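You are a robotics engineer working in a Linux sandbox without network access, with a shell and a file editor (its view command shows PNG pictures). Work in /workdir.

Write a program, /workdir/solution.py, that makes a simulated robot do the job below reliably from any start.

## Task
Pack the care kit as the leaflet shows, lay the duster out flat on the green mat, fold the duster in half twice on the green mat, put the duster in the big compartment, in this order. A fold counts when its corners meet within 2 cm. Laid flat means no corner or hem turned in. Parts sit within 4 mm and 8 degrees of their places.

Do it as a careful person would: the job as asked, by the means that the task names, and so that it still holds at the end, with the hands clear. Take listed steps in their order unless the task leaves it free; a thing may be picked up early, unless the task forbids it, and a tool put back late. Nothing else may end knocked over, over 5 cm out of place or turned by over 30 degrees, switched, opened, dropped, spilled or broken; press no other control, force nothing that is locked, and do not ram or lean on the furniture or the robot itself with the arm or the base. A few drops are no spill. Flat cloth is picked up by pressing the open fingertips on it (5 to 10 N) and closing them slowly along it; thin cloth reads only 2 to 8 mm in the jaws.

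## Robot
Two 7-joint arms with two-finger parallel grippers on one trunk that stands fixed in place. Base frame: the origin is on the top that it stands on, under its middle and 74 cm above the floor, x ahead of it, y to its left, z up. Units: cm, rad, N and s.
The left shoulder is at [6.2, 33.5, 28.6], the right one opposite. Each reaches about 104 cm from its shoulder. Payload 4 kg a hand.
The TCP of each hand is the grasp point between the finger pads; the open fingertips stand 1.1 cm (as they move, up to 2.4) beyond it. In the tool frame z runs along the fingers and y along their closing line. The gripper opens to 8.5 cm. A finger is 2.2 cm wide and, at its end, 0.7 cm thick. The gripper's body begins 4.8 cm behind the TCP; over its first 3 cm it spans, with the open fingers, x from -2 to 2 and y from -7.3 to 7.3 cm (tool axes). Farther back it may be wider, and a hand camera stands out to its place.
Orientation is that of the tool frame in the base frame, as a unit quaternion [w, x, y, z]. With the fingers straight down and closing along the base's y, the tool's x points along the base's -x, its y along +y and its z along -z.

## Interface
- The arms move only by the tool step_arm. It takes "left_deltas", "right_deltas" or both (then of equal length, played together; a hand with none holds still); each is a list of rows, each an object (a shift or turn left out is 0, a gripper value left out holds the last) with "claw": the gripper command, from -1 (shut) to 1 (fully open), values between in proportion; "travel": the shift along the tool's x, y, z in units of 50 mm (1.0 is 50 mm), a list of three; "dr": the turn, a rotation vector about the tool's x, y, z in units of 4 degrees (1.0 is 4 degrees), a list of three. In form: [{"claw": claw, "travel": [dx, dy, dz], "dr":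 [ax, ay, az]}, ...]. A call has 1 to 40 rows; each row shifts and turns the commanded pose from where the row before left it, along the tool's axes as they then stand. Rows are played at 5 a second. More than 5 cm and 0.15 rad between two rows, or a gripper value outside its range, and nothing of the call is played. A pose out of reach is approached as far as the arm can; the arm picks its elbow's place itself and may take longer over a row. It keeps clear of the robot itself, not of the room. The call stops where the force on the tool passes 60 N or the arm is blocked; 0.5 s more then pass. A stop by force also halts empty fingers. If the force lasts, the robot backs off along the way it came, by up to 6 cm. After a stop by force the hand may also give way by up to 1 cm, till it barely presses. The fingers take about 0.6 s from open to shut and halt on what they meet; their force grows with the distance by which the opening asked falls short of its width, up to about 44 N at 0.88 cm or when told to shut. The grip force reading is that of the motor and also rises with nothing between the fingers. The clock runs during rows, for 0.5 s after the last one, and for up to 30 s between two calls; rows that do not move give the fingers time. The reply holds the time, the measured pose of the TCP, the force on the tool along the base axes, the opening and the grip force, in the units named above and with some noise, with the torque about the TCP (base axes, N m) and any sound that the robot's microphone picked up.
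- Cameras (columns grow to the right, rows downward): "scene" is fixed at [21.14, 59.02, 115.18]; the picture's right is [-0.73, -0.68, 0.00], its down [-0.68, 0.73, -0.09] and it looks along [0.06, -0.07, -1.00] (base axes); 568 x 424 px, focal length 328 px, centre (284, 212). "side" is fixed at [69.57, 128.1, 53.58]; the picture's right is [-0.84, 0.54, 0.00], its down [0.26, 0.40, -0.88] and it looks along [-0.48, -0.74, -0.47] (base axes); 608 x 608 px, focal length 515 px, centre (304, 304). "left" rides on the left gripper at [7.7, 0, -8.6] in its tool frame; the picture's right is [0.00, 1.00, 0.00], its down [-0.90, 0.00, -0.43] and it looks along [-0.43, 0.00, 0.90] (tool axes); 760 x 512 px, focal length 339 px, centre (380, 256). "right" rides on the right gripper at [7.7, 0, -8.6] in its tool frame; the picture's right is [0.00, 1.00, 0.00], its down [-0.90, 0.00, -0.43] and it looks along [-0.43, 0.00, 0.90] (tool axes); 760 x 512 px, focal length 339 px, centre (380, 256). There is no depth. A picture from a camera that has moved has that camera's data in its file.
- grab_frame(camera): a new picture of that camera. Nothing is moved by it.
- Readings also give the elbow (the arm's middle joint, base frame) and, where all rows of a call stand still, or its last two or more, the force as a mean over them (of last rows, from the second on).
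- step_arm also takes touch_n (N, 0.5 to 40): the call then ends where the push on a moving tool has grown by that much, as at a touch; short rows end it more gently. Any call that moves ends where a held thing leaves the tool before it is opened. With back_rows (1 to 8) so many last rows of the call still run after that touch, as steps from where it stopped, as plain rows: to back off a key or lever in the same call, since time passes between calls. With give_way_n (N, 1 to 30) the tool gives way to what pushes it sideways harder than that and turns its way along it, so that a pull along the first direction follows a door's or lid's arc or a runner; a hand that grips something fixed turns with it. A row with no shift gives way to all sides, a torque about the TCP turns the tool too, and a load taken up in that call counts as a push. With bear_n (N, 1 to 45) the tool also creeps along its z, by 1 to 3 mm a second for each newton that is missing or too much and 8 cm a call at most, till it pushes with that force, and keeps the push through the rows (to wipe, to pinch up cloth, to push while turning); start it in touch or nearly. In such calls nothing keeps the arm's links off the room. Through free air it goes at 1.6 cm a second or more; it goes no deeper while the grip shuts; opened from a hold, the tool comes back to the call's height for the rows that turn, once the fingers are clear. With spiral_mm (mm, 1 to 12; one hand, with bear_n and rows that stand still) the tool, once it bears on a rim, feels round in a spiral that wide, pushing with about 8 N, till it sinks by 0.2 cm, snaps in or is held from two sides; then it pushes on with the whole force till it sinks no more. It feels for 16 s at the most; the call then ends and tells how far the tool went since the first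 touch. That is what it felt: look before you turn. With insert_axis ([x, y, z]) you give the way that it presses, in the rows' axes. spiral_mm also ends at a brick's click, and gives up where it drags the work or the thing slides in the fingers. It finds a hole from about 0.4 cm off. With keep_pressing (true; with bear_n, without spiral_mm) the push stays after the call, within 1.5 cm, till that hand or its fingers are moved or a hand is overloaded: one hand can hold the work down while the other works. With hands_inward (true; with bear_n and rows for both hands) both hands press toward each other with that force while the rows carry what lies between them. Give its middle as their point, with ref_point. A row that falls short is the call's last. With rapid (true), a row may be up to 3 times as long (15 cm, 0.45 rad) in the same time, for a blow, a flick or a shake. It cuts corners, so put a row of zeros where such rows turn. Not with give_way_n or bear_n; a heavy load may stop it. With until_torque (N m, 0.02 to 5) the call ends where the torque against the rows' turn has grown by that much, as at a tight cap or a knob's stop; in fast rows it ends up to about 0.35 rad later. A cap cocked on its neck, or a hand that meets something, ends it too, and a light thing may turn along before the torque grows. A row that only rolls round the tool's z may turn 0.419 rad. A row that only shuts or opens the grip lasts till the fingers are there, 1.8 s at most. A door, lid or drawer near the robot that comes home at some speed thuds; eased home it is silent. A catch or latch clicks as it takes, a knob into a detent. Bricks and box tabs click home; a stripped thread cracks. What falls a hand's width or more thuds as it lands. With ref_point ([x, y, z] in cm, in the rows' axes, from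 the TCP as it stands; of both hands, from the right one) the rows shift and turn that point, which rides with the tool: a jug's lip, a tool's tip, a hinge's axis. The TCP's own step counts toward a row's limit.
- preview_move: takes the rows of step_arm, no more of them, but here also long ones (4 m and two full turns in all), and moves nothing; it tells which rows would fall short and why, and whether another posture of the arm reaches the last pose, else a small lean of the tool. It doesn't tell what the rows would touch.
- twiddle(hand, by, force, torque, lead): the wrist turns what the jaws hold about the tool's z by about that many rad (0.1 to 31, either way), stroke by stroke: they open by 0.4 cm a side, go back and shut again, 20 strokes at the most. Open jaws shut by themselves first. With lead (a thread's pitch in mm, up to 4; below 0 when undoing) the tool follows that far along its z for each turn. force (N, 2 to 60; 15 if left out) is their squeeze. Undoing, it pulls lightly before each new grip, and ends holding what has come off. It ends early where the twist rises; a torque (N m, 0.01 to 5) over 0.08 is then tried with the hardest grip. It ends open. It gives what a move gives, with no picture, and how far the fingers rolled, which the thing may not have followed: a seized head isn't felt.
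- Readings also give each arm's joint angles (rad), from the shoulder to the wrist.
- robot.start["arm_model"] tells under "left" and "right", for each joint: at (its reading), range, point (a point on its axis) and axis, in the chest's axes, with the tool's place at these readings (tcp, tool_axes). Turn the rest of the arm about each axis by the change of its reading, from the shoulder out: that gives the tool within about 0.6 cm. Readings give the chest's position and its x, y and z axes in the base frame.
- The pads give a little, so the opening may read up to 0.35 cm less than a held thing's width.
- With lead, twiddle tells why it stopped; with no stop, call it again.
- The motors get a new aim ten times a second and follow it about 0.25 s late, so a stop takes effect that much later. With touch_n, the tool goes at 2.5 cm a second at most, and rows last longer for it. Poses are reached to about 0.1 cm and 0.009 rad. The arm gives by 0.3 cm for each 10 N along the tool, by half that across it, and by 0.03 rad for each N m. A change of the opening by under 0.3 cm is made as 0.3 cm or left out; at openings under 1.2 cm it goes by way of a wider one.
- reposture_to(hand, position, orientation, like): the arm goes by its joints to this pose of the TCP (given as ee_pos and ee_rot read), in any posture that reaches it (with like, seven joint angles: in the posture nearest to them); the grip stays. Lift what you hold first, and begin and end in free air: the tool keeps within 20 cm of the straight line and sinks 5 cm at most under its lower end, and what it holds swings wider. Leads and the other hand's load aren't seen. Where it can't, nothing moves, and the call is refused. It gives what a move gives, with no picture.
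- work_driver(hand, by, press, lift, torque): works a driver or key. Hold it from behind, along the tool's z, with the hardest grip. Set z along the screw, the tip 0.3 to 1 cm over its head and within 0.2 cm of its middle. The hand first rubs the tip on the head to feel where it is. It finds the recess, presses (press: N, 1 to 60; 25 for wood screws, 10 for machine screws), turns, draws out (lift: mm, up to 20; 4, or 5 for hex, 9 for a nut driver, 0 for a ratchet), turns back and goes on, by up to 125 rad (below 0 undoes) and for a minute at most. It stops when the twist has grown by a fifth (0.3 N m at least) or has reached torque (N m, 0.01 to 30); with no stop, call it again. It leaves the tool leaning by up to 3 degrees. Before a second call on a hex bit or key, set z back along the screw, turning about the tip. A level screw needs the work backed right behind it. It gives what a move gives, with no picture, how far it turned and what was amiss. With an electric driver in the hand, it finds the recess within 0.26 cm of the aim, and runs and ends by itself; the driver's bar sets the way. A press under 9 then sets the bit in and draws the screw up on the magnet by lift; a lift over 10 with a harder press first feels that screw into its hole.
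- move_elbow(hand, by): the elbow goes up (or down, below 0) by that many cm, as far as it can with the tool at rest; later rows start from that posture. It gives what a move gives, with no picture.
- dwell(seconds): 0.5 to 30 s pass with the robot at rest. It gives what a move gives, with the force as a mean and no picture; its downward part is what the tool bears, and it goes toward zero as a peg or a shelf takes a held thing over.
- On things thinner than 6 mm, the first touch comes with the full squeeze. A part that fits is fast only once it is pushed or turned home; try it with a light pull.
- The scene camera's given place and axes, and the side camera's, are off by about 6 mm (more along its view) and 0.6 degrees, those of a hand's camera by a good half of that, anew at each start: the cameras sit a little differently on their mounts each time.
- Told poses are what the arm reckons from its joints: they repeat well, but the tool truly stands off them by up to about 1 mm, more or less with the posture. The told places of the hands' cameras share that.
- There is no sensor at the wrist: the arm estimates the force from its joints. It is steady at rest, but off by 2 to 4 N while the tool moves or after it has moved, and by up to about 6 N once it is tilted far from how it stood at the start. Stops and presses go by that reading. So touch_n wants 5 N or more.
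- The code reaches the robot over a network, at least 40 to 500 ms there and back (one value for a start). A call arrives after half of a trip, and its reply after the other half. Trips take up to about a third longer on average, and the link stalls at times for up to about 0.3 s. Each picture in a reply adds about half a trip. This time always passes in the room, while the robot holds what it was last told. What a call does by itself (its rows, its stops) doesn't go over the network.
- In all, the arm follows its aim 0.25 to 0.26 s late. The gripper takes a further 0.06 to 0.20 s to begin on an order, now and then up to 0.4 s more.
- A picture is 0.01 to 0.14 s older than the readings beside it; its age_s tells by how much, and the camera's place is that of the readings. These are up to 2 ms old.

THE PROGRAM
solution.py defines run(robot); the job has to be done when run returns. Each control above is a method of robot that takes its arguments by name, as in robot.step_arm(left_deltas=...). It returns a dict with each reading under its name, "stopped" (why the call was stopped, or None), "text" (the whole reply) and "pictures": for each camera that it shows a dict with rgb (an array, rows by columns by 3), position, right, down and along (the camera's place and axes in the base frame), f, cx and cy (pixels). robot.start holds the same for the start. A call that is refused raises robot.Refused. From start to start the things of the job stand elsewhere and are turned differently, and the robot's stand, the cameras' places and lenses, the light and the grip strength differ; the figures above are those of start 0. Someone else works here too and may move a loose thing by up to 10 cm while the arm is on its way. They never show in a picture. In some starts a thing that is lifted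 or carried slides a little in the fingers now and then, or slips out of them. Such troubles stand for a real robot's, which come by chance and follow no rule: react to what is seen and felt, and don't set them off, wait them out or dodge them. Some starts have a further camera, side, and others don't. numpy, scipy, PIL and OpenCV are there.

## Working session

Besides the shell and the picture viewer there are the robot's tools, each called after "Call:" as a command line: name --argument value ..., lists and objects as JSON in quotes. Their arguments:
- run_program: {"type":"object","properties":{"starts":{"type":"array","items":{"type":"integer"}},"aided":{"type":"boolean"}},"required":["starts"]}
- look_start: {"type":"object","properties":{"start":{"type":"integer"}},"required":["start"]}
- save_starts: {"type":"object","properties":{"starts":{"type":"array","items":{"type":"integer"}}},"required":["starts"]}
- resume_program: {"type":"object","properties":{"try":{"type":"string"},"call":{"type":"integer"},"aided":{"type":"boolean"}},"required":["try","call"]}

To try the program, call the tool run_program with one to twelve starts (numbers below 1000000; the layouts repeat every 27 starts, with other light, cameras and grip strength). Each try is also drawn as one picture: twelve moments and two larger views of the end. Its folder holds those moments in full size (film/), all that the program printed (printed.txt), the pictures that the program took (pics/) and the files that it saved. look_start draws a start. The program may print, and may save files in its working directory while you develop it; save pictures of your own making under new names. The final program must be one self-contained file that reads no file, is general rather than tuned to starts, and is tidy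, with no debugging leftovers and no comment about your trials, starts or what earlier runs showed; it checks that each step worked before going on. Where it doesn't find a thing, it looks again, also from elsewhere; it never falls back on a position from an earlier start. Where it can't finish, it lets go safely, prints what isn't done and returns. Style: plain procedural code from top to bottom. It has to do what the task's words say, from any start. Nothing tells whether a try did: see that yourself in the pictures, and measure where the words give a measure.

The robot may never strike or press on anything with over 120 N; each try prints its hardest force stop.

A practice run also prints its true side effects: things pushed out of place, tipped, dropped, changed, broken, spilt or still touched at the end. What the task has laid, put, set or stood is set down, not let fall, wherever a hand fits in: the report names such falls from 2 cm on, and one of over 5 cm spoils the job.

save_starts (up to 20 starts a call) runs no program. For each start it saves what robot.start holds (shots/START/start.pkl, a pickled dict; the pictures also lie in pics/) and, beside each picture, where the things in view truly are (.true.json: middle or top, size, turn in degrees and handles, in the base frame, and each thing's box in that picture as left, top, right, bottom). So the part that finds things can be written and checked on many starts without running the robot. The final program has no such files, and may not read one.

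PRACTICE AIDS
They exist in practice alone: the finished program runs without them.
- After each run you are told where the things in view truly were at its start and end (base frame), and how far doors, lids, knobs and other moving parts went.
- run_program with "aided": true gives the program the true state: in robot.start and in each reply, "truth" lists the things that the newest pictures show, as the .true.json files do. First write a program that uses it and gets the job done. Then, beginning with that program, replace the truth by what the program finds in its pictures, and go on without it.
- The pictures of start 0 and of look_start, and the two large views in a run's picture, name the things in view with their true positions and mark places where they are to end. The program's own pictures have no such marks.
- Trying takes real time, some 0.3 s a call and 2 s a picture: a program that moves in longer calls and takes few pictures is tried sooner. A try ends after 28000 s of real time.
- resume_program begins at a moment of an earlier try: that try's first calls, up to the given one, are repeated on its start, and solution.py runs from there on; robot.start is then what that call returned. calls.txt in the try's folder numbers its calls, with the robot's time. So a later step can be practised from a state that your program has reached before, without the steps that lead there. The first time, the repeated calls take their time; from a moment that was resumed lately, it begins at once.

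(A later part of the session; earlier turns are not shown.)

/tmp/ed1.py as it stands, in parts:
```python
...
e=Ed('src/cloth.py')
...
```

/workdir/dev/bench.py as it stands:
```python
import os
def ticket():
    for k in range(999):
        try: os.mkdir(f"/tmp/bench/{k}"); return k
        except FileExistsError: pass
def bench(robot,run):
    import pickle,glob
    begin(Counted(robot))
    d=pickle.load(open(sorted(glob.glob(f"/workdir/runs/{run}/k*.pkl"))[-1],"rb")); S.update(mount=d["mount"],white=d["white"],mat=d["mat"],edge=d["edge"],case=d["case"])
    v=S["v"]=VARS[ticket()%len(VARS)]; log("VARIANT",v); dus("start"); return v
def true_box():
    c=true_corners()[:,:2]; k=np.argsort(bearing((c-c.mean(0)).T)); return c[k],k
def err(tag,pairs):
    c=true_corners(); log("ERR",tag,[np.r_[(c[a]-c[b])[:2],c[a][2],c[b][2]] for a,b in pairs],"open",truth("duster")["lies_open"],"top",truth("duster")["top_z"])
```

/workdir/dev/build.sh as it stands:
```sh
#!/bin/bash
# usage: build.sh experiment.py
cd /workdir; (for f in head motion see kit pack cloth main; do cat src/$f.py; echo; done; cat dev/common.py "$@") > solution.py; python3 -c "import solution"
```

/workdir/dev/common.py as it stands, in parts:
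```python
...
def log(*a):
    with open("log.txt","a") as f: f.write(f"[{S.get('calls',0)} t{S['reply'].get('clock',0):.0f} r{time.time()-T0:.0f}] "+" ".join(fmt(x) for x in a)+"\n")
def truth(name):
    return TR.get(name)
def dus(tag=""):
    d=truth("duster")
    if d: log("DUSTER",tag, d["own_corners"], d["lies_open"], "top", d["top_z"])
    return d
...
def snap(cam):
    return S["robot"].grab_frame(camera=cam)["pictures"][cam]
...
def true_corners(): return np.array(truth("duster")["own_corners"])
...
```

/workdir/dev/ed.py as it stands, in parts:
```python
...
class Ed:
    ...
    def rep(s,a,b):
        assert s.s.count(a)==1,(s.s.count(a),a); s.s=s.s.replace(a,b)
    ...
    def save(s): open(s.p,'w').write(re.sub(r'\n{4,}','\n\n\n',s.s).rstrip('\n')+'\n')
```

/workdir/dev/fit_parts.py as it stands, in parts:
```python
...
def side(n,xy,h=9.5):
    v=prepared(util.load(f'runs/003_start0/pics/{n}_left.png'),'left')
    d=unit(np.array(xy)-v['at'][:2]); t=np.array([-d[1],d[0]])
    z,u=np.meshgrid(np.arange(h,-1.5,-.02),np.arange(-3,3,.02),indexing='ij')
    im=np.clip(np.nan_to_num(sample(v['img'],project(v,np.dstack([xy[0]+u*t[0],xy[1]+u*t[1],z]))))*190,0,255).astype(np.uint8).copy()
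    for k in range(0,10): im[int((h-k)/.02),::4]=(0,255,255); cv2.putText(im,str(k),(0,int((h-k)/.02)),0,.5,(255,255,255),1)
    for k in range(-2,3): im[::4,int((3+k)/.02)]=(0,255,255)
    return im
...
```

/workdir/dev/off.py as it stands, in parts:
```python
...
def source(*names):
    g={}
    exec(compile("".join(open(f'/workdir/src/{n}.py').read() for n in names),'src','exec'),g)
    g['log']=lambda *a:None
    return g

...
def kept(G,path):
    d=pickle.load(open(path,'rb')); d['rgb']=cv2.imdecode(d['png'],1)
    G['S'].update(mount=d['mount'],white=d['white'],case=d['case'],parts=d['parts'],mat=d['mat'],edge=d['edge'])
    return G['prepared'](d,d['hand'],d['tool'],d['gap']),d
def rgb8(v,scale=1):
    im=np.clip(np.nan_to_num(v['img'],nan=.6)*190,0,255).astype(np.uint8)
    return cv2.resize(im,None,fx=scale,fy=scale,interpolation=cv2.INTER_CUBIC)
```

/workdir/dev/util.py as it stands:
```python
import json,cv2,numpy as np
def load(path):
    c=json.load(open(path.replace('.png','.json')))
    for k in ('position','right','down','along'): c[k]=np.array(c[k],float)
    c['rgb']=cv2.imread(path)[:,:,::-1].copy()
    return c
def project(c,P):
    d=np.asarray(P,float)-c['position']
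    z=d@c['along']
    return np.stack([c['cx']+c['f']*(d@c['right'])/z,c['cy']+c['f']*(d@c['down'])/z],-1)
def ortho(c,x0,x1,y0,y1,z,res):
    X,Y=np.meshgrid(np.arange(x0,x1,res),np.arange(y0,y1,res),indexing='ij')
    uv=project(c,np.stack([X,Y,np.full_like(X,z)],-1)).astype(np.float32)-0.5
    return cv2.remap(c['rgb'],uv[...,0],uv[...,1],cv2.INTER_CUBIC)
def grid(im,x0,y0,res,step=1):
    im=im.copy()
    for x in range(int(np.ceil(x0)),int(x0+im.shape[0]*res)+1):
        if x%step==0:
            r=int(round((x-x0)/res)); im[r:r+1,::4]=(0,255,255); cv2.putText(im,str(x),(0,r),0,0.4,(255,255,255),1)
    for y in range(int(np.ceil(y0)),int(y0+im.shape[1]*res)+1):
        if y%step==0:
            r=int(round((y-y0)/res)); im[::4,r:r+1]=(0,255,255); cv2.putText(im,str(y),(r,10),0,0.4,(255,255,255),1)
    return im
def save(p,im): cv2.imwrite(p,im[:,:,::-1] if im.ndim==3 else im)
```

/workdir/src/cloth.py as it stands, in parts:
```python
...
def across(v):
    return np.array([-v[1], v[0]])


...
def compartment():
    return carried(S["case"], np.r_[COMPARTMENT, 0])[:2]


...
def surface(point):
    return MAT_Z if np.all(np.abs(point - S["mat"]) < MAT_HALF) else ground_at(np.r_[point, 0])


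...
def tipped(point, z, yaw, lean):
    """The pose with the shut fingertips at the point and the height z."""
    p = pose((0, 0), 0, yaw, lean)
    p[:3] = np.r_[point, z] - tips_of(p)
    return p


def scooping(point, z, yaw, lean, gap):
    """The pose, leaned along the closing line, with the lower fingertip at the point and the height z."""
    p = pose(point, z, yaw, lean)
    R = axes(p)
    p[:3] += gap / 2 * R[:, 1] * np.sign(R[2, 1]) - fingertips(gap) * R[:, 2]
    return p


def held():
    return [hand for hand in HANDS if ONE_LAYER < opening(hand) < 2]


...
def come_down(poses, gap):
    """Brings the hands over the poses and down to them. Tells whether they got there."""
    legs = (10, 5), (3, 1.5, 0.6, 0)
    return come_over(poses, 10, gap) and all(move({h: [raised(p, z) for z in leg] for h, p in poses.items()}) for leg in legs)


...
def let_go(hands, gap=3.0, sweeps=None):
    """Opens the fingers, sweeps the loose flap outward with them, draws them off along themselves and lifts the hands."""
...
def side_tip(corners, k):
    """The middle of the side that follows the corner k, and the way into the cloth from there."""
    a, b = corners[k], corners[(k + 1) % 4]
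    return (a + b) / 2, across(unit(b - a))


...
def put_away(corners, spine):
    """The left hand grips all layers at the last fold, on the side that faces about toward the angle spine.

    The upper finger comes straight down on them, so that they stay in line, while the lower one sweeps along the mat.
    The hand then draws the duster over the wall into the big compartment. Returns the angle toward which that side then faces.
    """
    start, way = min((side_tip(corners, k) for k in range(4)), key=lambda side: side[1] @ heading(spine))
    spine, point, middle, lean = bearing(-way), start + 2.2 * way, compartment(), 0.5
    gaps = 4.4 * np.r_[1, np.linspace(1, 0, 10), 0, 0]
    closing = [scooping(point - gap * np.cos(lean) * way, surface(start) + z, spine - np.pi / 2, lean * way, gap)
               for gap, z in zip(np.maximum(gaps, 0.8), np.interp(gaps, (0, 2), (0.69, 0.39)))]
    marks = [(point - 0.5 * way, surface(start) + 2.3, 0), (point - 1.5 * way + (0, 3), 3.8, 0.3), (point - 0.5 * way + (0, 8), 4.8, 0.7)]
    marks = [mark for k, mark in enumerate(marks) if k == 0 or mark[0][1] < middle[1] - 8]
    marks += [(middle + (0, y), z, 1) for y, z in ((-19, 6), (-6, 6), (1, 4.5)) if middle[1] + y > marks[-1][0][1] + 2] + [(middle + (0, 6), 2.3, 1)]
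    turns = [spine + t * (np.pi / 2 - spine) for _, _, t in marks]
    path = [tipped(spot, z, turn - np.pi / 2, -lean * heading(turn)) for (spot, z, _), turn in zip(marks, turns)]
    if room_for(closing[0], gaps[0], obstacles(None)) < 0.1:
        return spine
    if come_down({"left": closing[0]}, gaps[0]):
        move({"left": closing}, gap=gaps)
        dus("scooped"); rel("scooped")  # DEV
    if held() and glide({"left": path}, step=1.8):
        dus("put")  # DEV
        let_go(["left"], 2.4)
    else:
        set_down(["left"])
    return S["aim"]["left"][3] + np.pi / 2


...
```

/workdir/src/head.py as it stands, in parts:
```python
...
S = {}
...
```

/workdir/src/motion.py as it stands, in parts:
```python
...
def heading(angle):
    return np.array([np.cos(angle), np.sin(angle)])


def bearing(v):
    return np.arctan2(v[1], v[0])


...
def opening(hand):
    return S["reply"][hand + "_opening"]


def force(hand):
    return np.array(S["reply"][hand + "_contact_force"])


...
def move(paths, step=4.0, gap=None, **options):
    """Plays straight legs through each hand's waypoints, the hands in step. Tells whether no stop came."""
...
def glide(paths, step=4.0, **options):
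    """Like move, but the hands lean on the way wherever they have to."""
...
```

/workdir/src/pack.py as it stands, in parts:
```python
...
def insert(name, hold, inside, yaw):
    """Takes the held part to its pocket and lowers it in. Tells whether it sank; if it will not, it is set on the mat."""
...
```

```bash
cd /workdir && cat > dev/e35.py <<'E'
VARS=[dict(depth=1.2),dict(depth=0.6),dict(depth=1.5,lean=0.25),dict(depth=2.2)]
exec(open("/workdir/dev/vars35.py").read())
def shot(tag): cv2.imwrite(f"s_{tag}.png",snap("left")["rgb"][:,:,::-1])
def offs(tag):
    c=true_corners(); o=S["order"]; e=c[o]; log("OFFS",tag,(e[1:,:2]-e[0,:2]),"max",distance.pdist(e[:,:2]).max(),"z",e[:,2],"open",opening("left"),"top",truth("duster")["top_z"])
def run(robot):
    v=bench(robot,v_run); S["order"]=v_order
    S.update(parts={},packed=[],missed=[],limit=1e9)
    corners=np.array(v_corners); spine=0; offs("start")
    start, way = min((side_tip(corners, k) for k in range(4)), key=lambda side: side[1] @ heading(spine))
    spine, point, middle, lean = bearing(-way), start + v["depth"] * way+v.get("along",0)*across(-way), compartment(), v.get("lean",0.5)
    gaps = v.get("gap",4.4) * np.r_[1, np.linspace(1, 0, 10), 0, 0]
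    closing = [scooping(point - gap * np.cos(lean) * way, surface(start) + z, spine - np.pi / 2, lean * way, gap)
               for gap, z in zip(np.maximum(gaps, 0.8), np.interp(gaps, (0, 2), v.get("z",(0.69, 0.39))))]
    marks = [(point - 0.5 * way, surface(start) + 2.3, 0), (point - 1.5 * way + (0, 3), 3.8, 0.3), (point - 0.5 * way + (0, 8), 4.8, 0.7)]
    marks = [mark for k, mark in enumerate(marks) if k == 0 or mark[0][1] < middle[1] - 8]
    marks += [(middle + (0, y), z, 1) for y, z in ((-19, 6), (-6, 6), (1, 4.5)) if middle[1] + y > marks[-1][0][1] + 2] + [(middle + (0, 6+2.2-v["depth"]-0.5), v.get("endz",2.3), 1)]
    turns = [spine + t * (np.pi / 2 - spine) for _, _, t in marks]
    path = [tipped(spot, z, turn - np.pi / 2, -v.get("carry",lean) * heading(turn)) for (spot, z, _), turn in zip(marks, turns)]
    come_down({"left": closing[0]}, gaps[0])
    move({"left": closing}, gap=gaps); shot("a"); offs("scooped"); log("F",force("left"))
    if held():
        glide({"left": path}, step=1.8); shot("b"); offs("put")
        let_go(["left"], 2.4); shot("c"); offs("end"); dus("end")
E
cat > dev/vars35.py <<'E'
v_run="081_start109"; v_order=[0,1,2,3]
v_corners=[[13.01,27.88],[27.94,27.99],[27.26,42.95],[12.58,41.98]]
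E
rm -rf /tmp/bench; mkdir -p /tmp/bench; dev/build.sh dev/bench.py dev/e35.py
```

```text
(no output)
```

Call:
resume_program --try "081_start109" --call 181 --aided true

```text
start 109: the program ran to its end; ended at 547 s after 11 calls; force stops 0; side effects: none; picture: runs/082_start109/film.png
truly, at the start (base frame, cm): string wax stick middle [11.3, 97.1, 3.2], turned -39.0 degrees; cleaner bottle middle [-5.5, 83.9, 4.3], turned -74.0 degrees; lemon oil bottle middle [32.3, 96.5, 3.8], turned -24.0 degrees; pick tin middle [5.5, 87.5, 1.5], turned -25.0 degrees; steel slide middle [12.1, 92.8, 2.8], turned -87.0 degrees; fret eraser middle [20.6, 97.4, 1.4], turned 137.0 degrees; string winder middle [20.3, 88.8, 1.1], turned -173.0 degrees; duster middle [20.9, 14.8, 2.3], its own corners [[12.5, 11.1, 0.6], [16.4, 16.3, 0.1], [24.0, 23.3, 0.1], [21.7, 5.9, 0.1]], 21% lying open; green mat top [17.7, 43.0, 0.2], turned 90.0 degrees; big compartment top [25.2, 72.5, 0.6], turned 90.0 degrees; folded teal t-shirt middle [20.0, -12.5, 3.1], turned 91.0 degrees; folded teal t-shirt middle [19.7, -12.9, 1.0], turned 89.0 degrees; care case middle [18.7, 72.5, 1.3], turned 90.0 degrees
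truly, at the end (base frame, cm): string wax stick middle [11.3, 97.1, 3.2], turned -39.0 degrees; cleaner bottle middle [-5.5, 83.9, 4.3], turned -74.0 degrees; lemon oil bottle middle [32.3, 96.5, 3.8], turned -24.0 degrees; pick tin middle [5.5, 87.5, 1.5], turned -25.0 degrees; steel slide middle [12.1, 92.8, 2.8], turned -87.0 degrees; fret eraser middle [20.6, 97.4, 1.4], turned 137.0 degrees; string winder middle [20.3, 88.8, 1.1], turned -173.0 degrees; duster middle [25.0, 72.3, 1.0], its own corners [[18.2, 65.2, 0.8], [18.0, 65.5, 0.7], [18.0, 65.5, 1.2], [17.9, 65.2, 1.0]], 26% lying open; green mat top [17.7, 43.0, 0.2], turned 90.0 degrees; big compartment top [25.2, 72.5, 0.6], turned 90.0 degrees; care case middle [18.7, 72.5, 1.3], turned 90.0 degrees; folded teal t-shirt middle [20.0, -12.5, 3.1], turned 91.0 degrees; folded teal t-shirt middle [19.7, -12.9, 1.0], turned 89.0 degrees; leaflet middle [-12.1, 58.0, 13.3], turned 88.0 degrees
```

Call:
resume_program --try "081_start109" --call 181 --aided true

```text
start 109: the program ran to its end; ended at 543 s after 11 calls; force stops 0; side effects: none; picture: runs/083_start109/film.png
truly, at the start (base frame, cm): string wax stick middle [11.3, 97.1, 3.2], turned -39.0 degrees; cleaner bottle middle [-5.5, 83.9, 4.3], turned -74.0 degrees; lemon oil bottle middle [32.3, 96.5, 3.8], turned -24.0 degrees; pick tin middle [5.5, 87.5, 1.5], turned -25.0 degrees; steel slide middle [12.1, 92.8, 2.8], turned -87.0 degrees; fret eraser middle [20.6, 97.4, 1.4], turned 137.0 degrees; string winder middle [20.3, 88.8, 1.1], turned -173.0 degrees; duster middle [20.9, 14.8, 2.3], its own corners [[12.5, 11.1, 0.6], [16.4, 16.3, 0.1], [24.0, 23.3, 0.1], [21.7, 5.9, 0.1]], 21% lying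 open; green mat top [17.7, 43.0, 0.2], turned 90.0 degrees; big compartment top [25.2, 72.5, 0.6], turned 90.0 degrees; folded teal t-shirt middle [20.0, -12.5, 3.1], turned 91.0 degrees; folded teal t-shirt middle [19.7, -12.9, 1.0], turned 89.0 degrees; care case middle [18.7, 72.5, 1.3], turned 90.0 degrees
truly, at the end (base frame, cm): string wax stick middle [11.3, 97.1, 3.2], turned -39.0 degrees; cleaner bottle middle [-5.5, 83.9, 4.3], turned -74.0 degrees; lemon oil bottle middle [32.3, 96.5, 3.8], turned -24.0 degrees; pick tin middle [5.5, 87.5, 1.5], turned -25.0 degrees; steel slide middle [12.1, 92.8, 2.8], turned -87.0 degrees; fret eraser middle [20.6, 97.4, 1.4], turned 137.0 degrees; string winder middle [20.3, 88.8, 1.1], turned -173.0 degrees; duster middle [24.9, 73.3, 1.0], its own corners [[17.9, 66.3, 0.8], [17.8, 66.6, 0.7], [17.8, 66.7, 1.2], [17.7, 66.3, 1.0]], 25% lying open; green mat top [17.7, 43.0, 0.2], turned 90.0 degrees; big compartment top [25.4, 73.0, 0.6], turned 91.0 degrees; care case middle [18.9, 72.9, 1.3], turned 91.0 degrees; folded teal t-shirt middle [20.0, -12.5, 3.1], turned 91.0 degrees; folded teal t-shirt middle [19.7, -12.9, 1.0], turned 89.0 degrees; leaflet middle [-12.1, 58.0, 13.3], turned 88.0 degrees
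```

```bash
cd /workdir; for r in 082 083; do grep -hE 'OFFS|VARIANT|\] F |SHORT' runs/${r}_*/log.txt | cut -c1-220; done
```

```text
[0 t514 r276] VARIANT {depth: 1.20}
[0 t514 r276] OFFS start [[0.50 0.10] [-0.40 -0.20] [-0.10 0.10]] max 0.95 z [0.40 0.30 0.70 0.60] open 8.51 top 2.20
[6 t534 r332] OFFS scooped [[0.50 0.10] [-0.30 -0.20] [-0.10 0.10]] max 0.85 z [0.40 0.30 0.70 0.60] open 0.40 top 2.10
[6 t534 r332] F [-2.00 -0.70 0.00]
[8 t542 r385] OFFS put [[-0.20 0.30] [-0.20 0.30] [-0.20 0.00]] max 0.36 z [0.80 0.70 1.20 1.00] open 0.40 top 2.90
[11 t546 r399] OFFS end [[-0.20 0.30] [-0.20 0.30] [-0.30 0.00]] max 0.36 z [0.80 0.70 1.20 1.00] open 2.35 top 1.90
[0 t514 r0] VARIANT {depth: 0.60}
[0 t514 r0] OFFS start [[0.50 0.10] [-0.40 -0.20] [-0.10 0.10]] max 0.95 z [0.40 0.30 0.70 0.60] open 8.51 top 2.20
[6 t530 r28] OFFS scooped [[0.50 0.20] [-0.10 -0.10] [0.00 0.20]] max 0.67 z [0.40 0.30 0.80 0.70] open 0.29 top 2.40
[6 t530 r28] F [-2.60 -0.70 1.70]
[8 t538 r124] OFFS put [[-0.10 0.30] [0.00 0.30] [-0.10 0.00]] max 0.32 z [0.80 0.70 1.20 1.00] open 0.29 top 2.70
[11 t542 r143] OFFS end [[-0.10 0.30] [-0.10 0.40] [-0.20 0.00]] max 0.41 z [0.80 0.70 1.20 1.00] open 2.35 top 2.40
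```

```bash
cd /workdir && python3 - <<'E'
import sys; sys.path.insert(0,'dev')
from ed import Ed
e=Ed('src/cloth.py')
e.rep("start + 2.2 * way, compartment(), 0.5","start + 1.1 * way, compartment(), 0.5")
e.rep("[(middle + (0, 6), 2.3, 1)]","[(middle + (0, 6.3), 2.3, 1)]")
e.save()
E
grep -v '] move' runs/080_start225/log.txt | cut -c1-200 | sed -n 1,140p; cat dev/ed.py
```

```text
[7 t16 r24] CASE [18.67 72.29] -0.08 [-0.42 0.20 -0.23] [0.31 0.30 -0.04] 0.99 0.84
[7 t16 r24] found fret eraser 0.86 [[0.04 -0.02 -0.00] -0.40 tilt 0/0]
[7 t16 r25] found string winder 0.83 [[0.02 -0.01 -0.00] 0.20 tilt 0/0]
[7 t16 r25] found pick tin 0.92 [[0.05 -0.05 0.00]  tilt 0/0]
[7 t16 r25] found cleaner bottle 0.48 [[0.09 -0.02 -0.05]  tilt 0/0]
[7 t16 r25] found lemon oil bottle 0.91 [[0.02 -0.02 -0.05]  tilt 0/0]
[7 t16 r25] found string wax stick 0.76 [[0.01 -0.01 0.00]  tilt 0/0]
[7 t16 r26] found steel slide 0.64 [[0.05 -0.10 -0.05]  tilt 0/0]
[12 t28 r41] MAT [17.71 42.96] 40.44 [17.70 43.00 0.20]
[12 t28 r41] grasp fret eraser [0.13 [[0 0 1.40] 0 2.40 2.00] [19.24 88.48 3.77 -1.87 -0.00 -0.00] -3.14] 1.02
[14 t34 r50] close look fret eraser 0.77 [[0.01 -0.01 -0.00] 0.10 tilt 0/0]
[14 t34 r50] grasp fret eraser [0.13 [[0 0 1.40] 0 2.40 2.00] [19.21 88.49 3.77 -1.87 -0.00 -0.00] -3.14] 1.00
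[17 t43 r62] gripped fret eraser 2.33 26.40 [1.50 1.40 -0.30]
[20 t48 r73] hover fret eraser 0.65 0.70 [[-0.10 -0.00 0.01] -0.20 tilt 0/0] [[-0.01 0.01 0.01] -0.50 tilt 0/0] [[-0.03 -0.01 -0.03] -0.60 tilt 1/0]
[20 t48 r73] case 0.78 [0.03 -0.03]
[22 t52 r80] down fret eraser [-0.04 -0.05 0.08] [1.50 0.40 -1.10]
[29 t62 r97] case 0.92 [-0.03 0.02]
[29 t62 r97] sits fret eraser 0.85 0.88 0.08 4.02 [[0.03 0.04 0.00] -0.10 tilt 0/0]
[29 t62 r97] grasp string winder [0.12 [[1.89 -1.40 1.00] 0 1.90 2.00] [31.15 92.17 3.39 -2.75 -0.00 -0.00] -1.57] 5.73
[31 t65 r102] close look string winder 0.84 [[0.05 -0.02 -0.00] -1.00 tilt 0/0]
[31 t65 r102] grasp string winder [0.12 [[1.89 -1.40 1.00] 0 1.90 2.00] [31.18 92.21 3.39 -2.78 -0.00 -0.00] -1.57] 5.67
[34 t74 r111] gripped string winder 1.93 24.80 [0.80 -0.50 -0.30]
[37 t78 r121] hover string winder 0.53 0.60 [[-0.13 0.06 0.02] 0.70 tilt 0/0] [[-0.04 -0.04 0.02] -0.50 tilt 0/0] [[-0.03 -0.03 0.08] 0.60 tilt 1/0]
[37 t78 r121] case 0.76 [-0.01 -0.01]
[39 t82 r128] down string winder [-0.00 -0.08 0.13] [1.00 0.60 0.20]
[46 t91 r144] case 0.92 [0.01 0.00]
[46 t91 r144] sits string winder 0.50 0.71 0.16 1.82 [[0.04 0.04 0.00] -0.10 tilt 0/0]
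[46 t91 r144] grasp steel slide [0.00 [[0 0 3.00] 0 2.40 2.70] [6.65 92.20 5.37 -1.60 -0.00 -0.00] -1.57] 2.48
[48 t94 r149] close look steel slide 0.52 [[0.04 0.07 -0.05]  tilt 0/0]
[48 t94 r149] grasp steel slide [0.00 [[0 0 3.00] 0 2.40 2.70] [6.64 92.37 5.37 -1.60 -0.00 -0.00] -1.57] 2.65
[51 t102 r160] gripped steel slide 2.35 33.50 [0.10 1.40 -0.10]
[52 t104 r164] SHORT {left: [[11.72 65.13 13.93 -1.57 -0.00 -0.00] [8.18 84.11 14.03 -1.59 0.00 0.00] [-1.34 0.65 0.32 1.53 -0.23 1.00 0.17]]} stopped in row 7 (left hand): the held thing left the too
[61 t119 r187] found pick tin 0.92 [[0.04 -0.11 0.00]  tilt 0/0]
[61 t119 r187] found cleaner bottle 0.62 [[0.05 -0.04 -0.05]  tilt 0/0]
[61 t119 r187] found lemon oil bottle 0.92 [[-0.00 -0.07 -0.05]  tilt 0/0]
[61 t119 r187] found string wax stick 0.84 [[-0.02 -0.02 0.00]  tilt 0/0]
[61 t119 r187] cand steel slide None 0.33 [[-21.61 -45.74 1.65]  tilt 0/90]
[61 t119 r187] cand steel slide None 0.21 [[-30.35 -33.03 1.65]  tilt 0/90]
[61 t119 r187] cand steel slide None 0.13 [[1.67 -13.04 1.65]  tilt 0/90]
[61 t119 r187] cand steel slide None 0.13 [[0.57 -2.29 1.65]  tilt 0/90]
[61 t119 r187] cand steel slide None 0.01 [[-29.31 -30.88 1.65]  tilt 0/90]
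[61 t119 r187] cand steel slide upright 0.13 [[-18.78 -21.80 4.38]  tilt 23/90]
[61 t119 r187] cand steel slide upright 0.13 [[1.27 -13.54 -1.42]  tilt 25/90]
[61 t119 r187] cand steel slide upright 0.20 [[-9.15 -5.63 -0.90]  tilt 16/90]
[61 t119 r187] cand steel slide upright 0.35 [[-11.02 -3.37 3.05]  tilt 29/90]
[61 t119 r188] cand steel slide upright -0.01 [[1.10 4.99 -1.60]  tilt 1/90]
[61 t119 r188] cand steel slide toppled 0.28 [[1.40 -12.85 1.21]  tilt 87/90]
[61 t119 r188] cand steel slide toppled 0.28 [[1.40 -12.89 1.24]  tilt 90/90]
[61 t119 r188] cand steel slide toppled 0.23 [[1.31 -12.77 1.09]  tilt 89/90]
[61 t119 r188] cand steel slide toppled 0.22 [[1.35 -12.79 1.07]  tilt 90/90]
[61 t119 r188] cand steel slide toppled 0.24 [[1.01 -12.87 1.32]  tilt 87/90]
[67 t134 r210] found pick tin 0.92 [[0.03 -0.11 -0.00]  tilt 0/0]
[67 t134 r210] found cleaner bottle 0.56 [[0.04 -0.03 -0.05]  tilt 0/0]
[67 t134 r210] found lemon oil bottle 0.91 [[-0.03 -0.08 -0.05]  tilt 0/0]
[67 t134 r210] found string wax stick 0.89 [[-0.03 -0.02 -0.00]  tilt 0/0]
[67 t134 r210] cand steel slide None 0.23 [[1.24 -12.44 1.65]  tilt 0/90]
[67 t134 r210] cand steel slide None 0.11 [[-30.14 -26.44 1.65]  tilt 0/90]
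[67 t134 r210] cand steel slide None 0.18 [[0.29 -9.88 1.65]  tilt 0/90]
[67 t134 r210] cand steel slide None 0.11 [[2.12 -1.47 1.65]  tilt 0/90]
[67 t134 r210] cand steel slide None 0.06 [[-30.58 -24.78 1.65]  tilt 0/90]
[67 t134 r211] cand steel slide upright -0.21 [[-18.98 -22.08 4.64]  tilt 32/90]
[67 t134 r211] cand steel slide upright 0.18 [[0.94 -13.71 -1.35]  tilt 28/90]
[67 t134 r211] cand steel slide upright 0.14 [[-0.63 -0.34 -2.45]  tilt 15/90]
[67 t134 r211] cand steel slide upright 0.10 [[-0.31 4.55 -3.10]  tilt 51/90]
[67 t134 r211] cand steel slide upright 0.16 [[2.42 -10.53 2.84]  tilt 39/90]
[67 t134 r211] cand steel slide toppled 0.16 [[0.58 -13.28 1.51]  tilt 81/90]
[67 t134 r211] cand steel slide toppled 0.22 [[0.55 -13.18 1.62]  tilt 97/90]
[67 t134 r211] cand steel slide toppled 0.30 [[0.83 -13.25 0.95]  tilt 102/90]
[67 t134 r211] cand steel slide toppled 0.27 [[0.89 -13.08 1.03]  tilt 73/90]
[67 t134 r211] cand steel slide toppled 0.16 [[-0.18 -12.75 1.55]  tilt 88/90]
[73 t150 r233] found pick tin 0.91 [[0.08 -0.08 -0.00]  tilt 0/0]
[73 t150 r233] found lemon oil bottle 0.90 [[0.01 -0.02 -0.05]  tilt 0/0]
[73 t150 r233] found string wax stick 0.74 [[0.03 0.00 -0.00]  tilt 0/0]
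[73 t150 r233] cand steel slide None 0.27 [[-11.51 -3.85 1.65]  tilt 0/90]
[73 t150 r233] cand steel slide None -0.16 [[-31.42 -16.98 1.65]  tilt 0/90]
[73 t150 r233] cand steel slide None 0.33 [[-10.06 -3.82 1.65]  tilt 0/90]
[73 t150 r233] cand steel slide None -0.25 [[-20.70 -9.27 1.65]  tilt 0/90]
[73 t150 r233] cand steel slide None 0.22 [[0.84 -11.70 1.65]  tilt 0/90]
[73 t150 r233] cand steel slide upright 0.19 [[0.72 -12.11 -0.88]  tilt 11/90]
[73 t150 r233] cand steel slide upright 0.20 [[-18.52 -20.86 4.16]  tilt 22/90]
[73 t150 r233] cand steel slide upright 0.19 [[2.78 -11.96 -0.23]  tilt 20/90]
[73 t150 r233] cand steel slide upright 0.16 [[1.19 -1.74 -1.17]  tilt 19/90]
[73 t150 r234] cand steel slide upright -0.13 [[1.72 6.46 -2.70]  tilt 35/90]
[73 t150 r234] cand steel slide toppled 0.26 [[1.35 -12.97 0.58]  tilt 105/90]
[73 t150 r234] cand steel slide toppled 0.20 [[0.95 -12.00 1.93]  tilt 39/90]
[73 t150 r234] cand steel slide toppled 0.19 [[0.72 -12.27 2.13]  tilt 134/90]
[73 t150 r234] cand steel slide toppled 0.28 [[1.23 -12.84 0.82]  tilt 90/90]
[73 t150 r234] cand steel slide toppled 0.27 [[1.29 -12.89 0.87]  tilt 94/90]
[79 t165 r256] found pick tin 0.91 [[0.02 -0.05 -0.00]  tilt 0/0]
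[79 t165 r256] found lemon oil bottle 0.86 [[-0.05 -0.04 -0.05]  tilt 0/0]
[79 t165 r256] found string wax stick 0.90 [[-0.05 0.02 -0.00]  tilt 0/0]
[79 t165 r256] cand steel slide None 0.40 [[-11.29 -3.89 1.65]  tilt 0/90]
[79 t165 r256] cand steel slide None 0.20 [[4.13 -6.37 1.65]  tilt 0/90]
[79 t165 r256] cand steel slide None 0.19 [[32.36 33.94 1.65]  tilt 0/90]
[79 t165 r256] cand steel slide None 0.27 [[2.21 -9.97 1.65]  tilt 0/90]
[79 t165 r256] cand steel slide None 0.26 [[-5.65 -23.44 1.65]  tilt 0/90]
[79 t165 r256] cand steel slide upright 0.34 [[-0.69 -12.55 -0.62]  tilt 50/90]
[79 t165 r256] cand steel slide upright 0.04 [[0.63 3.69 -4.16]  tilt 21/90]
[79 t165 r256] cand steel slide upright 0.03 [[-6.36 -10.96 4.43]  tilt 10/90]
[79 t165 r257] cand steel slide upright 0.02 [[8.95 -1.97 4.06]  tilt 30/90]
[79 t165 r257] cand steel slide upright -0.06 [[10.40 -3.67 6.40]  tilt 17/90]
[79 t165 r257] cand steel slide toppled 0.15 [[-0.39 -12.71 1.39]  tilt 105/90]
[79 t165 r257] cand steel slide toppled 0.14 [[-0.01 -12.48 1.65]  tilt 77/90]
[79 t165 r257] cand steel slide toppled 0.19 [[0.78 -13.60 0.56]  tilt 97/90]
[79 t165 r257] cand steel slide toppled 0.12 [[1.38 -11.87 1.24]  tilt 87/90]
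[79 t165 r257] cand steel slide toppled 0.11 [[1.08 -11.82 0.82]  tilt 114/90]
[85 t180 r279] found pick tin 0.92 [[0.07 -0.13 -0.00]  tilt 0/0]
[85 t180 r279] found cleaner bottle 0.59 [[0.07 -0.05 -0.05]  tilt 0/0]
[85 t180 r279] found lemon oil bottle 0.89 [[0.02 -0.07 -0.05]  tilt 0/0]
[85 t180 r279] found string wax stick 0.73 [[0.02 -0.03 -0.00]  tilt 0/0]
[85 t180 r279] cand steel slide None 0.05 [[-19.26 -35.79 1.65]  tilt 0/90]
[85 t180 r279] cand steel slide None 0.20 [[-22.61 -44.45 1.65]  tilt 0/90]
[85 t180 r279] cand steel slide None 0.22 [[-0.20 -10.88 1.65]  tilt 0/90]
[85 t180 r279] cand steel slide None -0.10 [[-19.17 -23.78 1.65]  tilt 0/90]
[85 t180 r279] cand steel slide None 0.15 [[-15.86 -21.77 1.65]  tilt 0/90]
[85 t180 r279] cand steel slide upright 0.28 [[2.13 5.32 -3.69]  tilt 6/90]
[85 t180 r279] cand steel slide upright 0.15 [[1.11 -11.93 -1.41]  tilt 4/90]
[85 t180 r279] cand steel slide upright 0.10 [[-18.44 -21.30 3.98]  tilt 11/90]
[85 t180 r279] cand steel slide upright 0.31 [[-10.51 -4.06 -3.58]  tilt 20/90]
[85 t180 r279] cand steel slide upright 0.11 [[0.69 -11.73 1.05]  tilt 10/90]
[85 t180 r279] cand steel slide toppled 0.25 [[1.21 -12.69 1.53]  tilt 89/90]
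[85 t180 r280] cand steel slide toppled 0.29 [[1.20 -13.07 1.61]  tilt 95/90]
[85 t180 r280] cand steel slide toppled 0.18 [[0.93 -9.88 2.50]  tilt 93/90]
[85 t180 r280] cand steel slide toppled 0.28 [[1.32 -12.88 1.12]  tilt 82/90]
[85 t180 r280] cand steel slide toppled 0.35 [[1.13 -10.01 1.06]  tilt 94/90]
[91 t196 r304] cand steel slide None 0.28 [[-45.01 -27.06 1.65]  tilt 0/90]
[91 t196 r304] cand steel slide None 0.01 [[-36.00 -45.09 1.65]  tilt 0/90]
[91 t196 r304] cand steel slide None 0.09 [[-33.00 -28.70 1.65]  tilt 0/90]
[91 t196 r304] cand steel slide None 0.07 [[-21.46 -32.72 1.65]  tilt 0/90]
[91 t196 r304] cand steel slide None -0.05 [[-20.20 -21.07 1.65]  tilt 0/90]
[91 t196 r305] cand steel slide upright 0.02 [[-17.09 -45.86 4.18]  tilt 17/90]
[91 t196 r305] cand steel slide upright -0.10 [[-18.69 -51.88 2.42]  tilt 37/90]
[91 t196 r305] cand steel slide upright -0.01 [[-10.76 -47.25 7.77]  tilt 20/90]
[91 t196 r305] cand steel slide upright -0.20 [[-1.47 -38.24 -3.35]  tilt 0/90]
[91 t196 r305] cand steel slide upright -0.20 [[-1.33 -36.94 0.40]  tilt 0/90]
[91 t196 r305] cand steel slide toppled -0.12 [[-24.51 -33.03 2.92]  tilt 87/90]
[91 t196 r305] cand steel slide toppled -0.11 [[-21.06 -33.66 4.77]  tilt 94/90]
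[91 t196 r305] cand steel slide toppled -0.10 [[-20.71 -33.22 5.70]  tilt 99/90]
[91 t196 r305] cand steel slide toppled -0.23 [[-23.08 -33.27 4.50]  tilt 74/90]
[91 t196 r305] cand steel slide toppled -0.11 [[-24.10 -32.78 3.16]  tilt 72/90]
import re
class Ed:
    def __init__(s,p): s.p='/workdir/'+p; s.s=open(s.p).read()
    def rep(s,a,b):
        assert s.s.count(a)==1,(s.s.count(a),a); s.s=s.s.replace(a,b)
    def fn(s,name,new):
        m=re.search(r'^def '+name+r'\(.*?(?=^def |^# -----|\Z)',s.s,re.S|re.M); assert m,name
        s.s=s.s[:m.start()]+(new.strip('\n')+'\n\n\n' if new.strip() else '')+s.s[m.end():]
    def save(s): open(s.p,'w').write(re.sub(r'\n{4,}','\n\n\n',s.s).rstrip('\n')+'\n')
```

```bash
cd /workdir && cat dev/off.py; cat dev/det.py | head -60; python3 - <<'E'
import pickle,glob,numpy as np
for f in sorted(glob.glob('runs/080_start225/k*.pkl'))[:60]:
    d=pickle.load(open(f,'rb')); t=d['truth'].get('steel slide')
    print(f[-8:],d['by'],np.round(d['tool'][:3,3],1),t and (t['centre'],t.get('tilt'),t.get('yaw')))
E
```

```text
"""offline helpers: exec the src files into one namespace"""
import sys,glob,json,pickle
sys.path.insert(0,'/workdir/dev')
import util
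def source(*names):
    g={}
    exec(compile("".join(open(f'/workdir/src/{n}.py').read() for n in names),'src','exec'),g)
    g['log']=lambda *a:None
    return g

import re,numpy as np,cv2
def old_view(G,path,gap=8.5):
    s=util.load(path); R=np.column_stack([s['right'],s['down'],s['along']])
    Rt=R@np.array([[0,-.9026,-.4305],[1,0,0],[0,-.4305,.9026]]).T
    T=np.eye(4); T[:3,:3]=Rt; T[:3,3]=s['position']-Rt@[7.7,0,-8.6]
    return G['prepared'](s,'left',T,gap)
def run_mount(d):
    v=[float(x) for x in re.findall(r'-?\d+\.\d+',[l for l in open(d+'/log.txt') if 'CASE' in l][0].split('CASE')[1])]
    return np.r_[v[3:6],np.radians(v[6:9])]
def kept(G,path):
    d=pickle.load(open(path,'rb')); d['rgb']=cv2.imdecode(d['png'],1)
    G['S'].update(mount=d['mount'],white=d['white'],case=d['case'],parts=d['parts'],mat=d['mat'],edge=d['edge'])
    return G['prepared'](d,d['hand'],d['tool'],d['gap']),d
def rgb8(v,scale=1):
    im=np.clip(np.nan_to_num(v['img'],nan=.6)*190,0,255).astype(np.uint8)
    return cv2.resize(im,None,fx=scale,fy=scale,interpolation=cv2.INTER_CUBIC)
def top_corner_off(view, corners, k, z):
    """How far inside of the corner k the topmost layer ends. The view shows its hems as fine steps in the brightness."""
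    ways = [unit(corners[(k + step) % 4] - corners[k]) for step in (1, -1)]
    cell, cells = 0.05, np.moveaxis(np.mgrid[-2:12:280j, -2:12:280j], 0, -1)
    uv = project(view, np.dstack([corners[k] + cells @ ways, np.full((280, 280), z)]))
    cloth = ndimage.binary_fill_holes(sample(mask_of(view, "tan"), uv) > 0.5)
    inner, shade = ndimage.binary_erosion(cloth, iterations=6, border_value=1), np.log(np.nan_to_num(sample(view["img"], uv)[..., :2].sum(2)) + 0.02)
    slopes = [ndimage.gaussian_filter(shade, 1.2, order=order) * inner for order in ((1, 0), (0, 1))]
    slopes = np.dstack([s - ndimage.gaussian_filter(s, 4) for s in slopes])
    near, steps = np.moveaxis(np.mgrid[-12:13, -12:13], 0, -1), 0
    for normal in heading(np.arange(12) * np.pi / 12).T:
        line = np.exp(-(near @ normal) ** 2 - (near @ across(normal)) ** 2 / 72)
        steps = np.maximum(steps, np.abs(cv2.filter2D(slopes @ normal, -1, line / line.sum())))
    S["steps"] = steps / np.median(steps[inner]), cloth  # DEV
    ends = ~cloth | inner & (steps > 3.2 * np.median(steps[inner]))
    reach = np.arange(0, 11.5, cell)
    rays = [ends[tuple(np.int32((2 + reach * heading(angle)[:, None]) / cell))] for angle in np.linspace(0.25, 1.32, 15)]
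    return np.percentile([reach[ray].max(initial=0) for ray in rays], 30)
k001.pkl ['view_from', 'find_case', 'run'] [16.2 64.2 28. ] ([6.6, 92.3, 2.8], 0, 64.0)
k002.pkl ['view_from', 'find_case', 'run'] [10.8 87.6 25. ] ([6.6, 92.3, 2.8], 0, 64.0)
k003.pkl ['view_from', 'find_case', 'run'] [24.7 82.6 21. ] ([6.6, 92.3, 2.8], 0, 64.0)
k004.pkl ['overview', 'find_mat', 'run'] [32.2 51.7 35.1] ([6.6, 92.3, 2.8], 0, 64.0)
k005.pkl ['overview', 'find_mat', 'run'] [36.1 12.5 35.2] ([6.6, 92.3, 2.8], 0, 64.0)
k006.pkl ['take', 'pack', 'pack_kit'] [19.3 88.4 13. ] ([6.6, 92.3, 2.8], 0, 64.0)
k007.pkl ['insert', 'pack', 'pack_kit'] [11.7 70.2  6.8] ([6.6, 92.3, 2.8], 0, 64.0)
k008.pkl ['view_from', 'sits', 'pack'] [11.7 70.2 13.1] ([6.6, 92.3, 2.8], 0, 64.0)
k009.pkl ['view_from', 'sits', 'pack'] [23.8 74.2 13.1] ([6.6, 92.3, 2.8], 0, 64.0)
k010.pkl ['take', 'pack', 'pack_kit'] [31.1 92.1 12.9] ([6.6, 92.3, 2.8], 0, 64.0)
k011.pkl ['insert', 'pack', 'pack_kit'] [10.7 75.6  6.8] ([6.6, 92.3, 2.8], 0, 64.0)
k012.pkl ['view_from', 'sits', 'pack'] [12.2 77.6 13. ] ([6.6, 92.3, 2.8], 0, 64.0)
k013.pkl ['view_from', 'sits', 'pack'] [24.2 81.6 13.1] ([6.6, 92.3, 2.8], 0, 64.0)
k014.pkl ['take', 'pack', 'pack_kit'] [ 6.6 92.2 13. ] ([6.6, 92.3, 2.8], 0, 64.0)
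k015.pkl ['view_from', 'look_for', 'pack'] [ 3.3 89.1 23. ] ([12.3, 90.9, 1.1], 90, 127.0)
k016.pkl ['view_from', 'look_for', 'pack'] [12.8 89.4 23. ] ([12.3, 90.9, 1.1], 90, 127.0)
k017.pkl ['view_from', 'look_for', 'pack'] [14.1 80.4 23. ] ([12.3, 90.9, 1.1], 90, 127.0)
k018.pkl ['view_from', 'look_for', 'pack'] [ 8.8 95.4 23. ] ([12.3, 90.9, 1.1], 90, 127.0)
k019.pkl ['view_from', 'look_for', 'pack'] [18.3 95.5 23. ] ([12.3, 90.9, 1.1], 90, 127.0)
k020.pkl ['view_from', 'look_for', 'pack'] [19.7 86.6 23. ] ([12.3, 90.9, 1.1], 90, 127.0)
k021.pkl ['view_from', 'look_for', 'pack'] [13.8 77.3 23. ] ([12.3, 90.9, 1.1], 90, 127.0)
k022.pkl ['view_from', 'look_for', 'pack'] [23.4 77.5 23. ] ([12.3, 90.9, 1.1], 90, 127.0)
k023.pkl ['view_from', 'look_for', 'pack'] [24.6 68.6 23. ] ([12.3, 90.9, 1.1], 90, 127.0)
k024.pkl ['view_from', 'look_for', 'pack'] [27.8 93.3 23. ] ([12.3, 90.9, 1.1], 90, 127.0)
k025.pkl ['view_from', 'look_for', 'pack'] [37.3 93.4 22.9] ([12.3, 90.9, 1.1], 90, 127.0)
k026.pkl ['view_from', 'look_for', 'pack'] [38.7 84.6 23. ] ([12.3, 90.9, 1.1], 90, 127.0)
k027.pkl ['view_from', 'look_for', 'pack'] [-8.2 91.2 30. ] ([12.3, 90.9, 1.1], 90, 127.0)
k028.pkl ['view_from', 'look_for', 'pack'] [ 1.4 91.4 30.1] ([12.3, 90.9, 1.1], 90, 127.0)
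k029.pkl ['view_from', 'look_for', 'pack'] [ 2.6 82.5 30.1] ([12.3, 90.9, 1.1], 90, 127.0)
k030.pkl ['view_from', 'look_for', 'pack'] [16.1 55.7 22.9] ([12.3, 90.9, 1.1], 90, 127.0)
k031.pkl ['view_from', 'look_for', 'pack'] [25.6 55.6 23. ] ([12.3, 90.9, 1.1], 90, 127.0)
k032.pkl ['view_from', 'look_for', 'pack'] [27.1 46.8 23. ] ([12.3, 90.9, 1.1], 90, 127.0)
k033.pkl ['view_from', 'look_for', 'pack'] [-6.2 77.3 29.9] ([12.3, 90.9, 1.1], 90, 127.0)
k034.pkl ['view_from', 'look_for', 'pack'] [ 3.4 77.5 30. ] ([12.3, 90.9, 1.1], 90, 127.0)
k035.pkl ['view_from', 'look_for', 'pack'] [ 4.7 68.6 30. ] ([12.3, 90.9, 1.1], 90, 127.0)
k036.pkl ['take', 'pack', 'pack_kit'] [ 2.8 86.9 12.8] ([12.3, 90.9, 1.1], 90, 127.0)
k037.pkl ['insert', 'pack', 'pack_kit'] [11.7 65.3  8.9] ([12.3, 90.9, 1.1], 90, 127.0)
k038.pkl ['insert', 'pack', 'pack_kit'] [11.6 65.8  8.6] ([12.3, 90.9, 1.1], 90, 127.0)
k039.pkl ['insert', 'pack', 'pack_kit'] [11.8 65.5  8.3] ([12.3, 90.9, 1.1], 90, 127.0)
k040.pkl ['view_from', 'look_for', 'pack'] [21.2 53.4 23. ] ([12.3, 90.9, 1.1], 90, 127.0)
k041.pkl ['view_from', 'look_for', 'pack'] [30.5 53.2 23. ] ([12.3, 90.9, 1.1], 90, 127.0)
k042.pkl ['view_from', 'look_for', 'pack'] [31.9 44.4 23. ] ([12.3, 90.9, 1.1], 90, 127.0)
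k043.pkl ['take', 'pack', 'pack_kit'] [ 4.   0.7 12.7] ([12.3, 90.9, 1.1], 90, 127.0)
k044.pkl ['view_from', 'look_for', 'pack'] [ 1.4  6.6 21.1] ([12.3, 90.9, 1.1], 90, 127.0)
k045.pkl ['view_from', 'look_for', 'pack'] [ 9.   5.5 22.9] ([12.3, 90.9, 1.1], 90, 127.0)
k046.pkl ['view_from', 'look_for', 'pack'] [10.  -3.1 22.8] ([12.3, 90.9, 1.1], 90, 127.0)
k047.pkl ['view_from', 'look_for', 'pack'] [10.5 23.8 22.5] ([12.3, 90.9, 1.1], 90, 127.0)
k048.pkl ['view_from', 'look_for', 'pack'] [10.6 24.  22.4] ([12.3, 90.9, 1.1], 90, 127.0)
k049.pkl ['view_from', 'look_for', 'pack'] [10.6 24.  22.4] ([12.3, 90.9, 1.1], 90, 127.0)
k050.pkl ['view_from', 'look_for', 'pack'] [10.6 24.  22.4] ([12.3, 90.9, 1.1], 90, 127.0)
k051.pkl ['view_from', 'look_for', 'pack'] [10.6 24.  22.4] ([12.3, 90.9, 1.1], 90, 127.0)
k052.pkl ['view_from', 'look_for', 'pack'] [10.6 24.  22.4] ([12.3, 90.9, 1.1], 90, 127.0)
k053.pkl ['view_from', 'look_for', 'pack'] [10.6 24.  22.4] ([12.3, 90.9, 1.1], 90, 127.0)
k054.pkl ['view_from', 'look_for', 'pack'] [10.6 24.  22.4] ([12.3, 90.9, 1.1], 90, 127.0)
k055.pkl ['view_from', 'look_for', 'pack'] [10.6 24.  22.4] ([12.3, 90.9, 1.1], 90, 127.0)
k056.pkl ['view_from', 'look_for', 'pack'] [10.6 24.  22.4] ([12.3, 90.9, 1.1], 90, 127.0)
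k057.pkl ['view_from', 'look_for', 'pack'] [10.6 24.  22.4] ([12.3, 90.9, 1.1], 90, 127.0)
k058.pkl ['view_from', 'look_for', 'pack'] [10.6 24.  22.4] ([12.3, 90.9, 1.1], 90, 127.0)
k059.pkl ['view_from', 'look_for', 'pack'] [10.6 24.  22.4] ([12.3, 90.9, 1.1], 90, 127.0)
k060.pkl ['view_from', 'look_for', 'pack'] [10.6 24.  22.4] ([12.3, 90.9, 1.1], 90, 127.0)
```

```bash
cd /workdir && cat > dev/t50.py <<'E'
"""all kept look_for views with a lying steel slide"""
import sys; sys.path.insert(0,'/workdir/dev')
from off import *
import os
out={}
for f in sorted(glob.glob('/workdir/runs/*/k*.pkl')):
    d=os.path.dirname(f)
    if d not in out: out[d]=None if 'steel slide toppled' in open(d+'/log.txt').read() else 0
    if out[d]==0: continue
    k=pickle.load(open(f,'rb')); t=k['truth'].get('steel slide')
    if t and t.get('tilt',0)>30 and k['by'][1] in('look_for','pack'): print(f[14:],k['by'],t['centre'],t['tilt'],t['yaw'],np.round(k['tool'][:3,3]))
E
python3 dev/t50.py | awk '{print $1, $2,$3,$5,$6,$7,$8,$9}' | awk '{split($1,a,"/"); key=a[1]" "$4$5$6; if(!(key in s)){s[key]=1; print}}'
cat > dev/t51.py <<'E'
import sys; sys.path.insert(0,'/workdir/dev')
from off import *
G=source('head','motion','see','kit')
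tiles=[]
for n in range(15,27):
    v,d=kept(G,f'/workdir/runs/080_start225/k{n:03d}.pkl')
    u,w=np.int32(G['project'](v,np.array(d['truth']['steel slide']['centre'])))
    im=np.pad(rgb8(v),((100,100),(100,100),(0,0))); m=np.pad(np.nan_to_num(G['mask_of'](v,'steel')),100)
    if not(0<u<760 and 0<w<512): continue
    a=im[w+40:w+160,u+40:u+160]; b=np.dstack([np.uint8(m[w+40:w+160,u+40:u+160]*255)]*3)
    tiles.append(cv2.resize(np.vstack([a,b]),None,fx=2,fy=2,interpolation=cv2.INTER_CUBIC))
tiles+= [tiles[0]*0]*(-len(tiles)%6)
cv2.imwrite('/tmp/a.png',np.vstack([np.hstack(tiles[i:i+6]) for i in range(0,len(tiles),6)])[:,:,::-1])
E
python3 dev/t51.py
```

```text
080_start225/k015.pkl ['view_from', 'look_for', [12.3, 90.9, 1.1] 90 127.0
```

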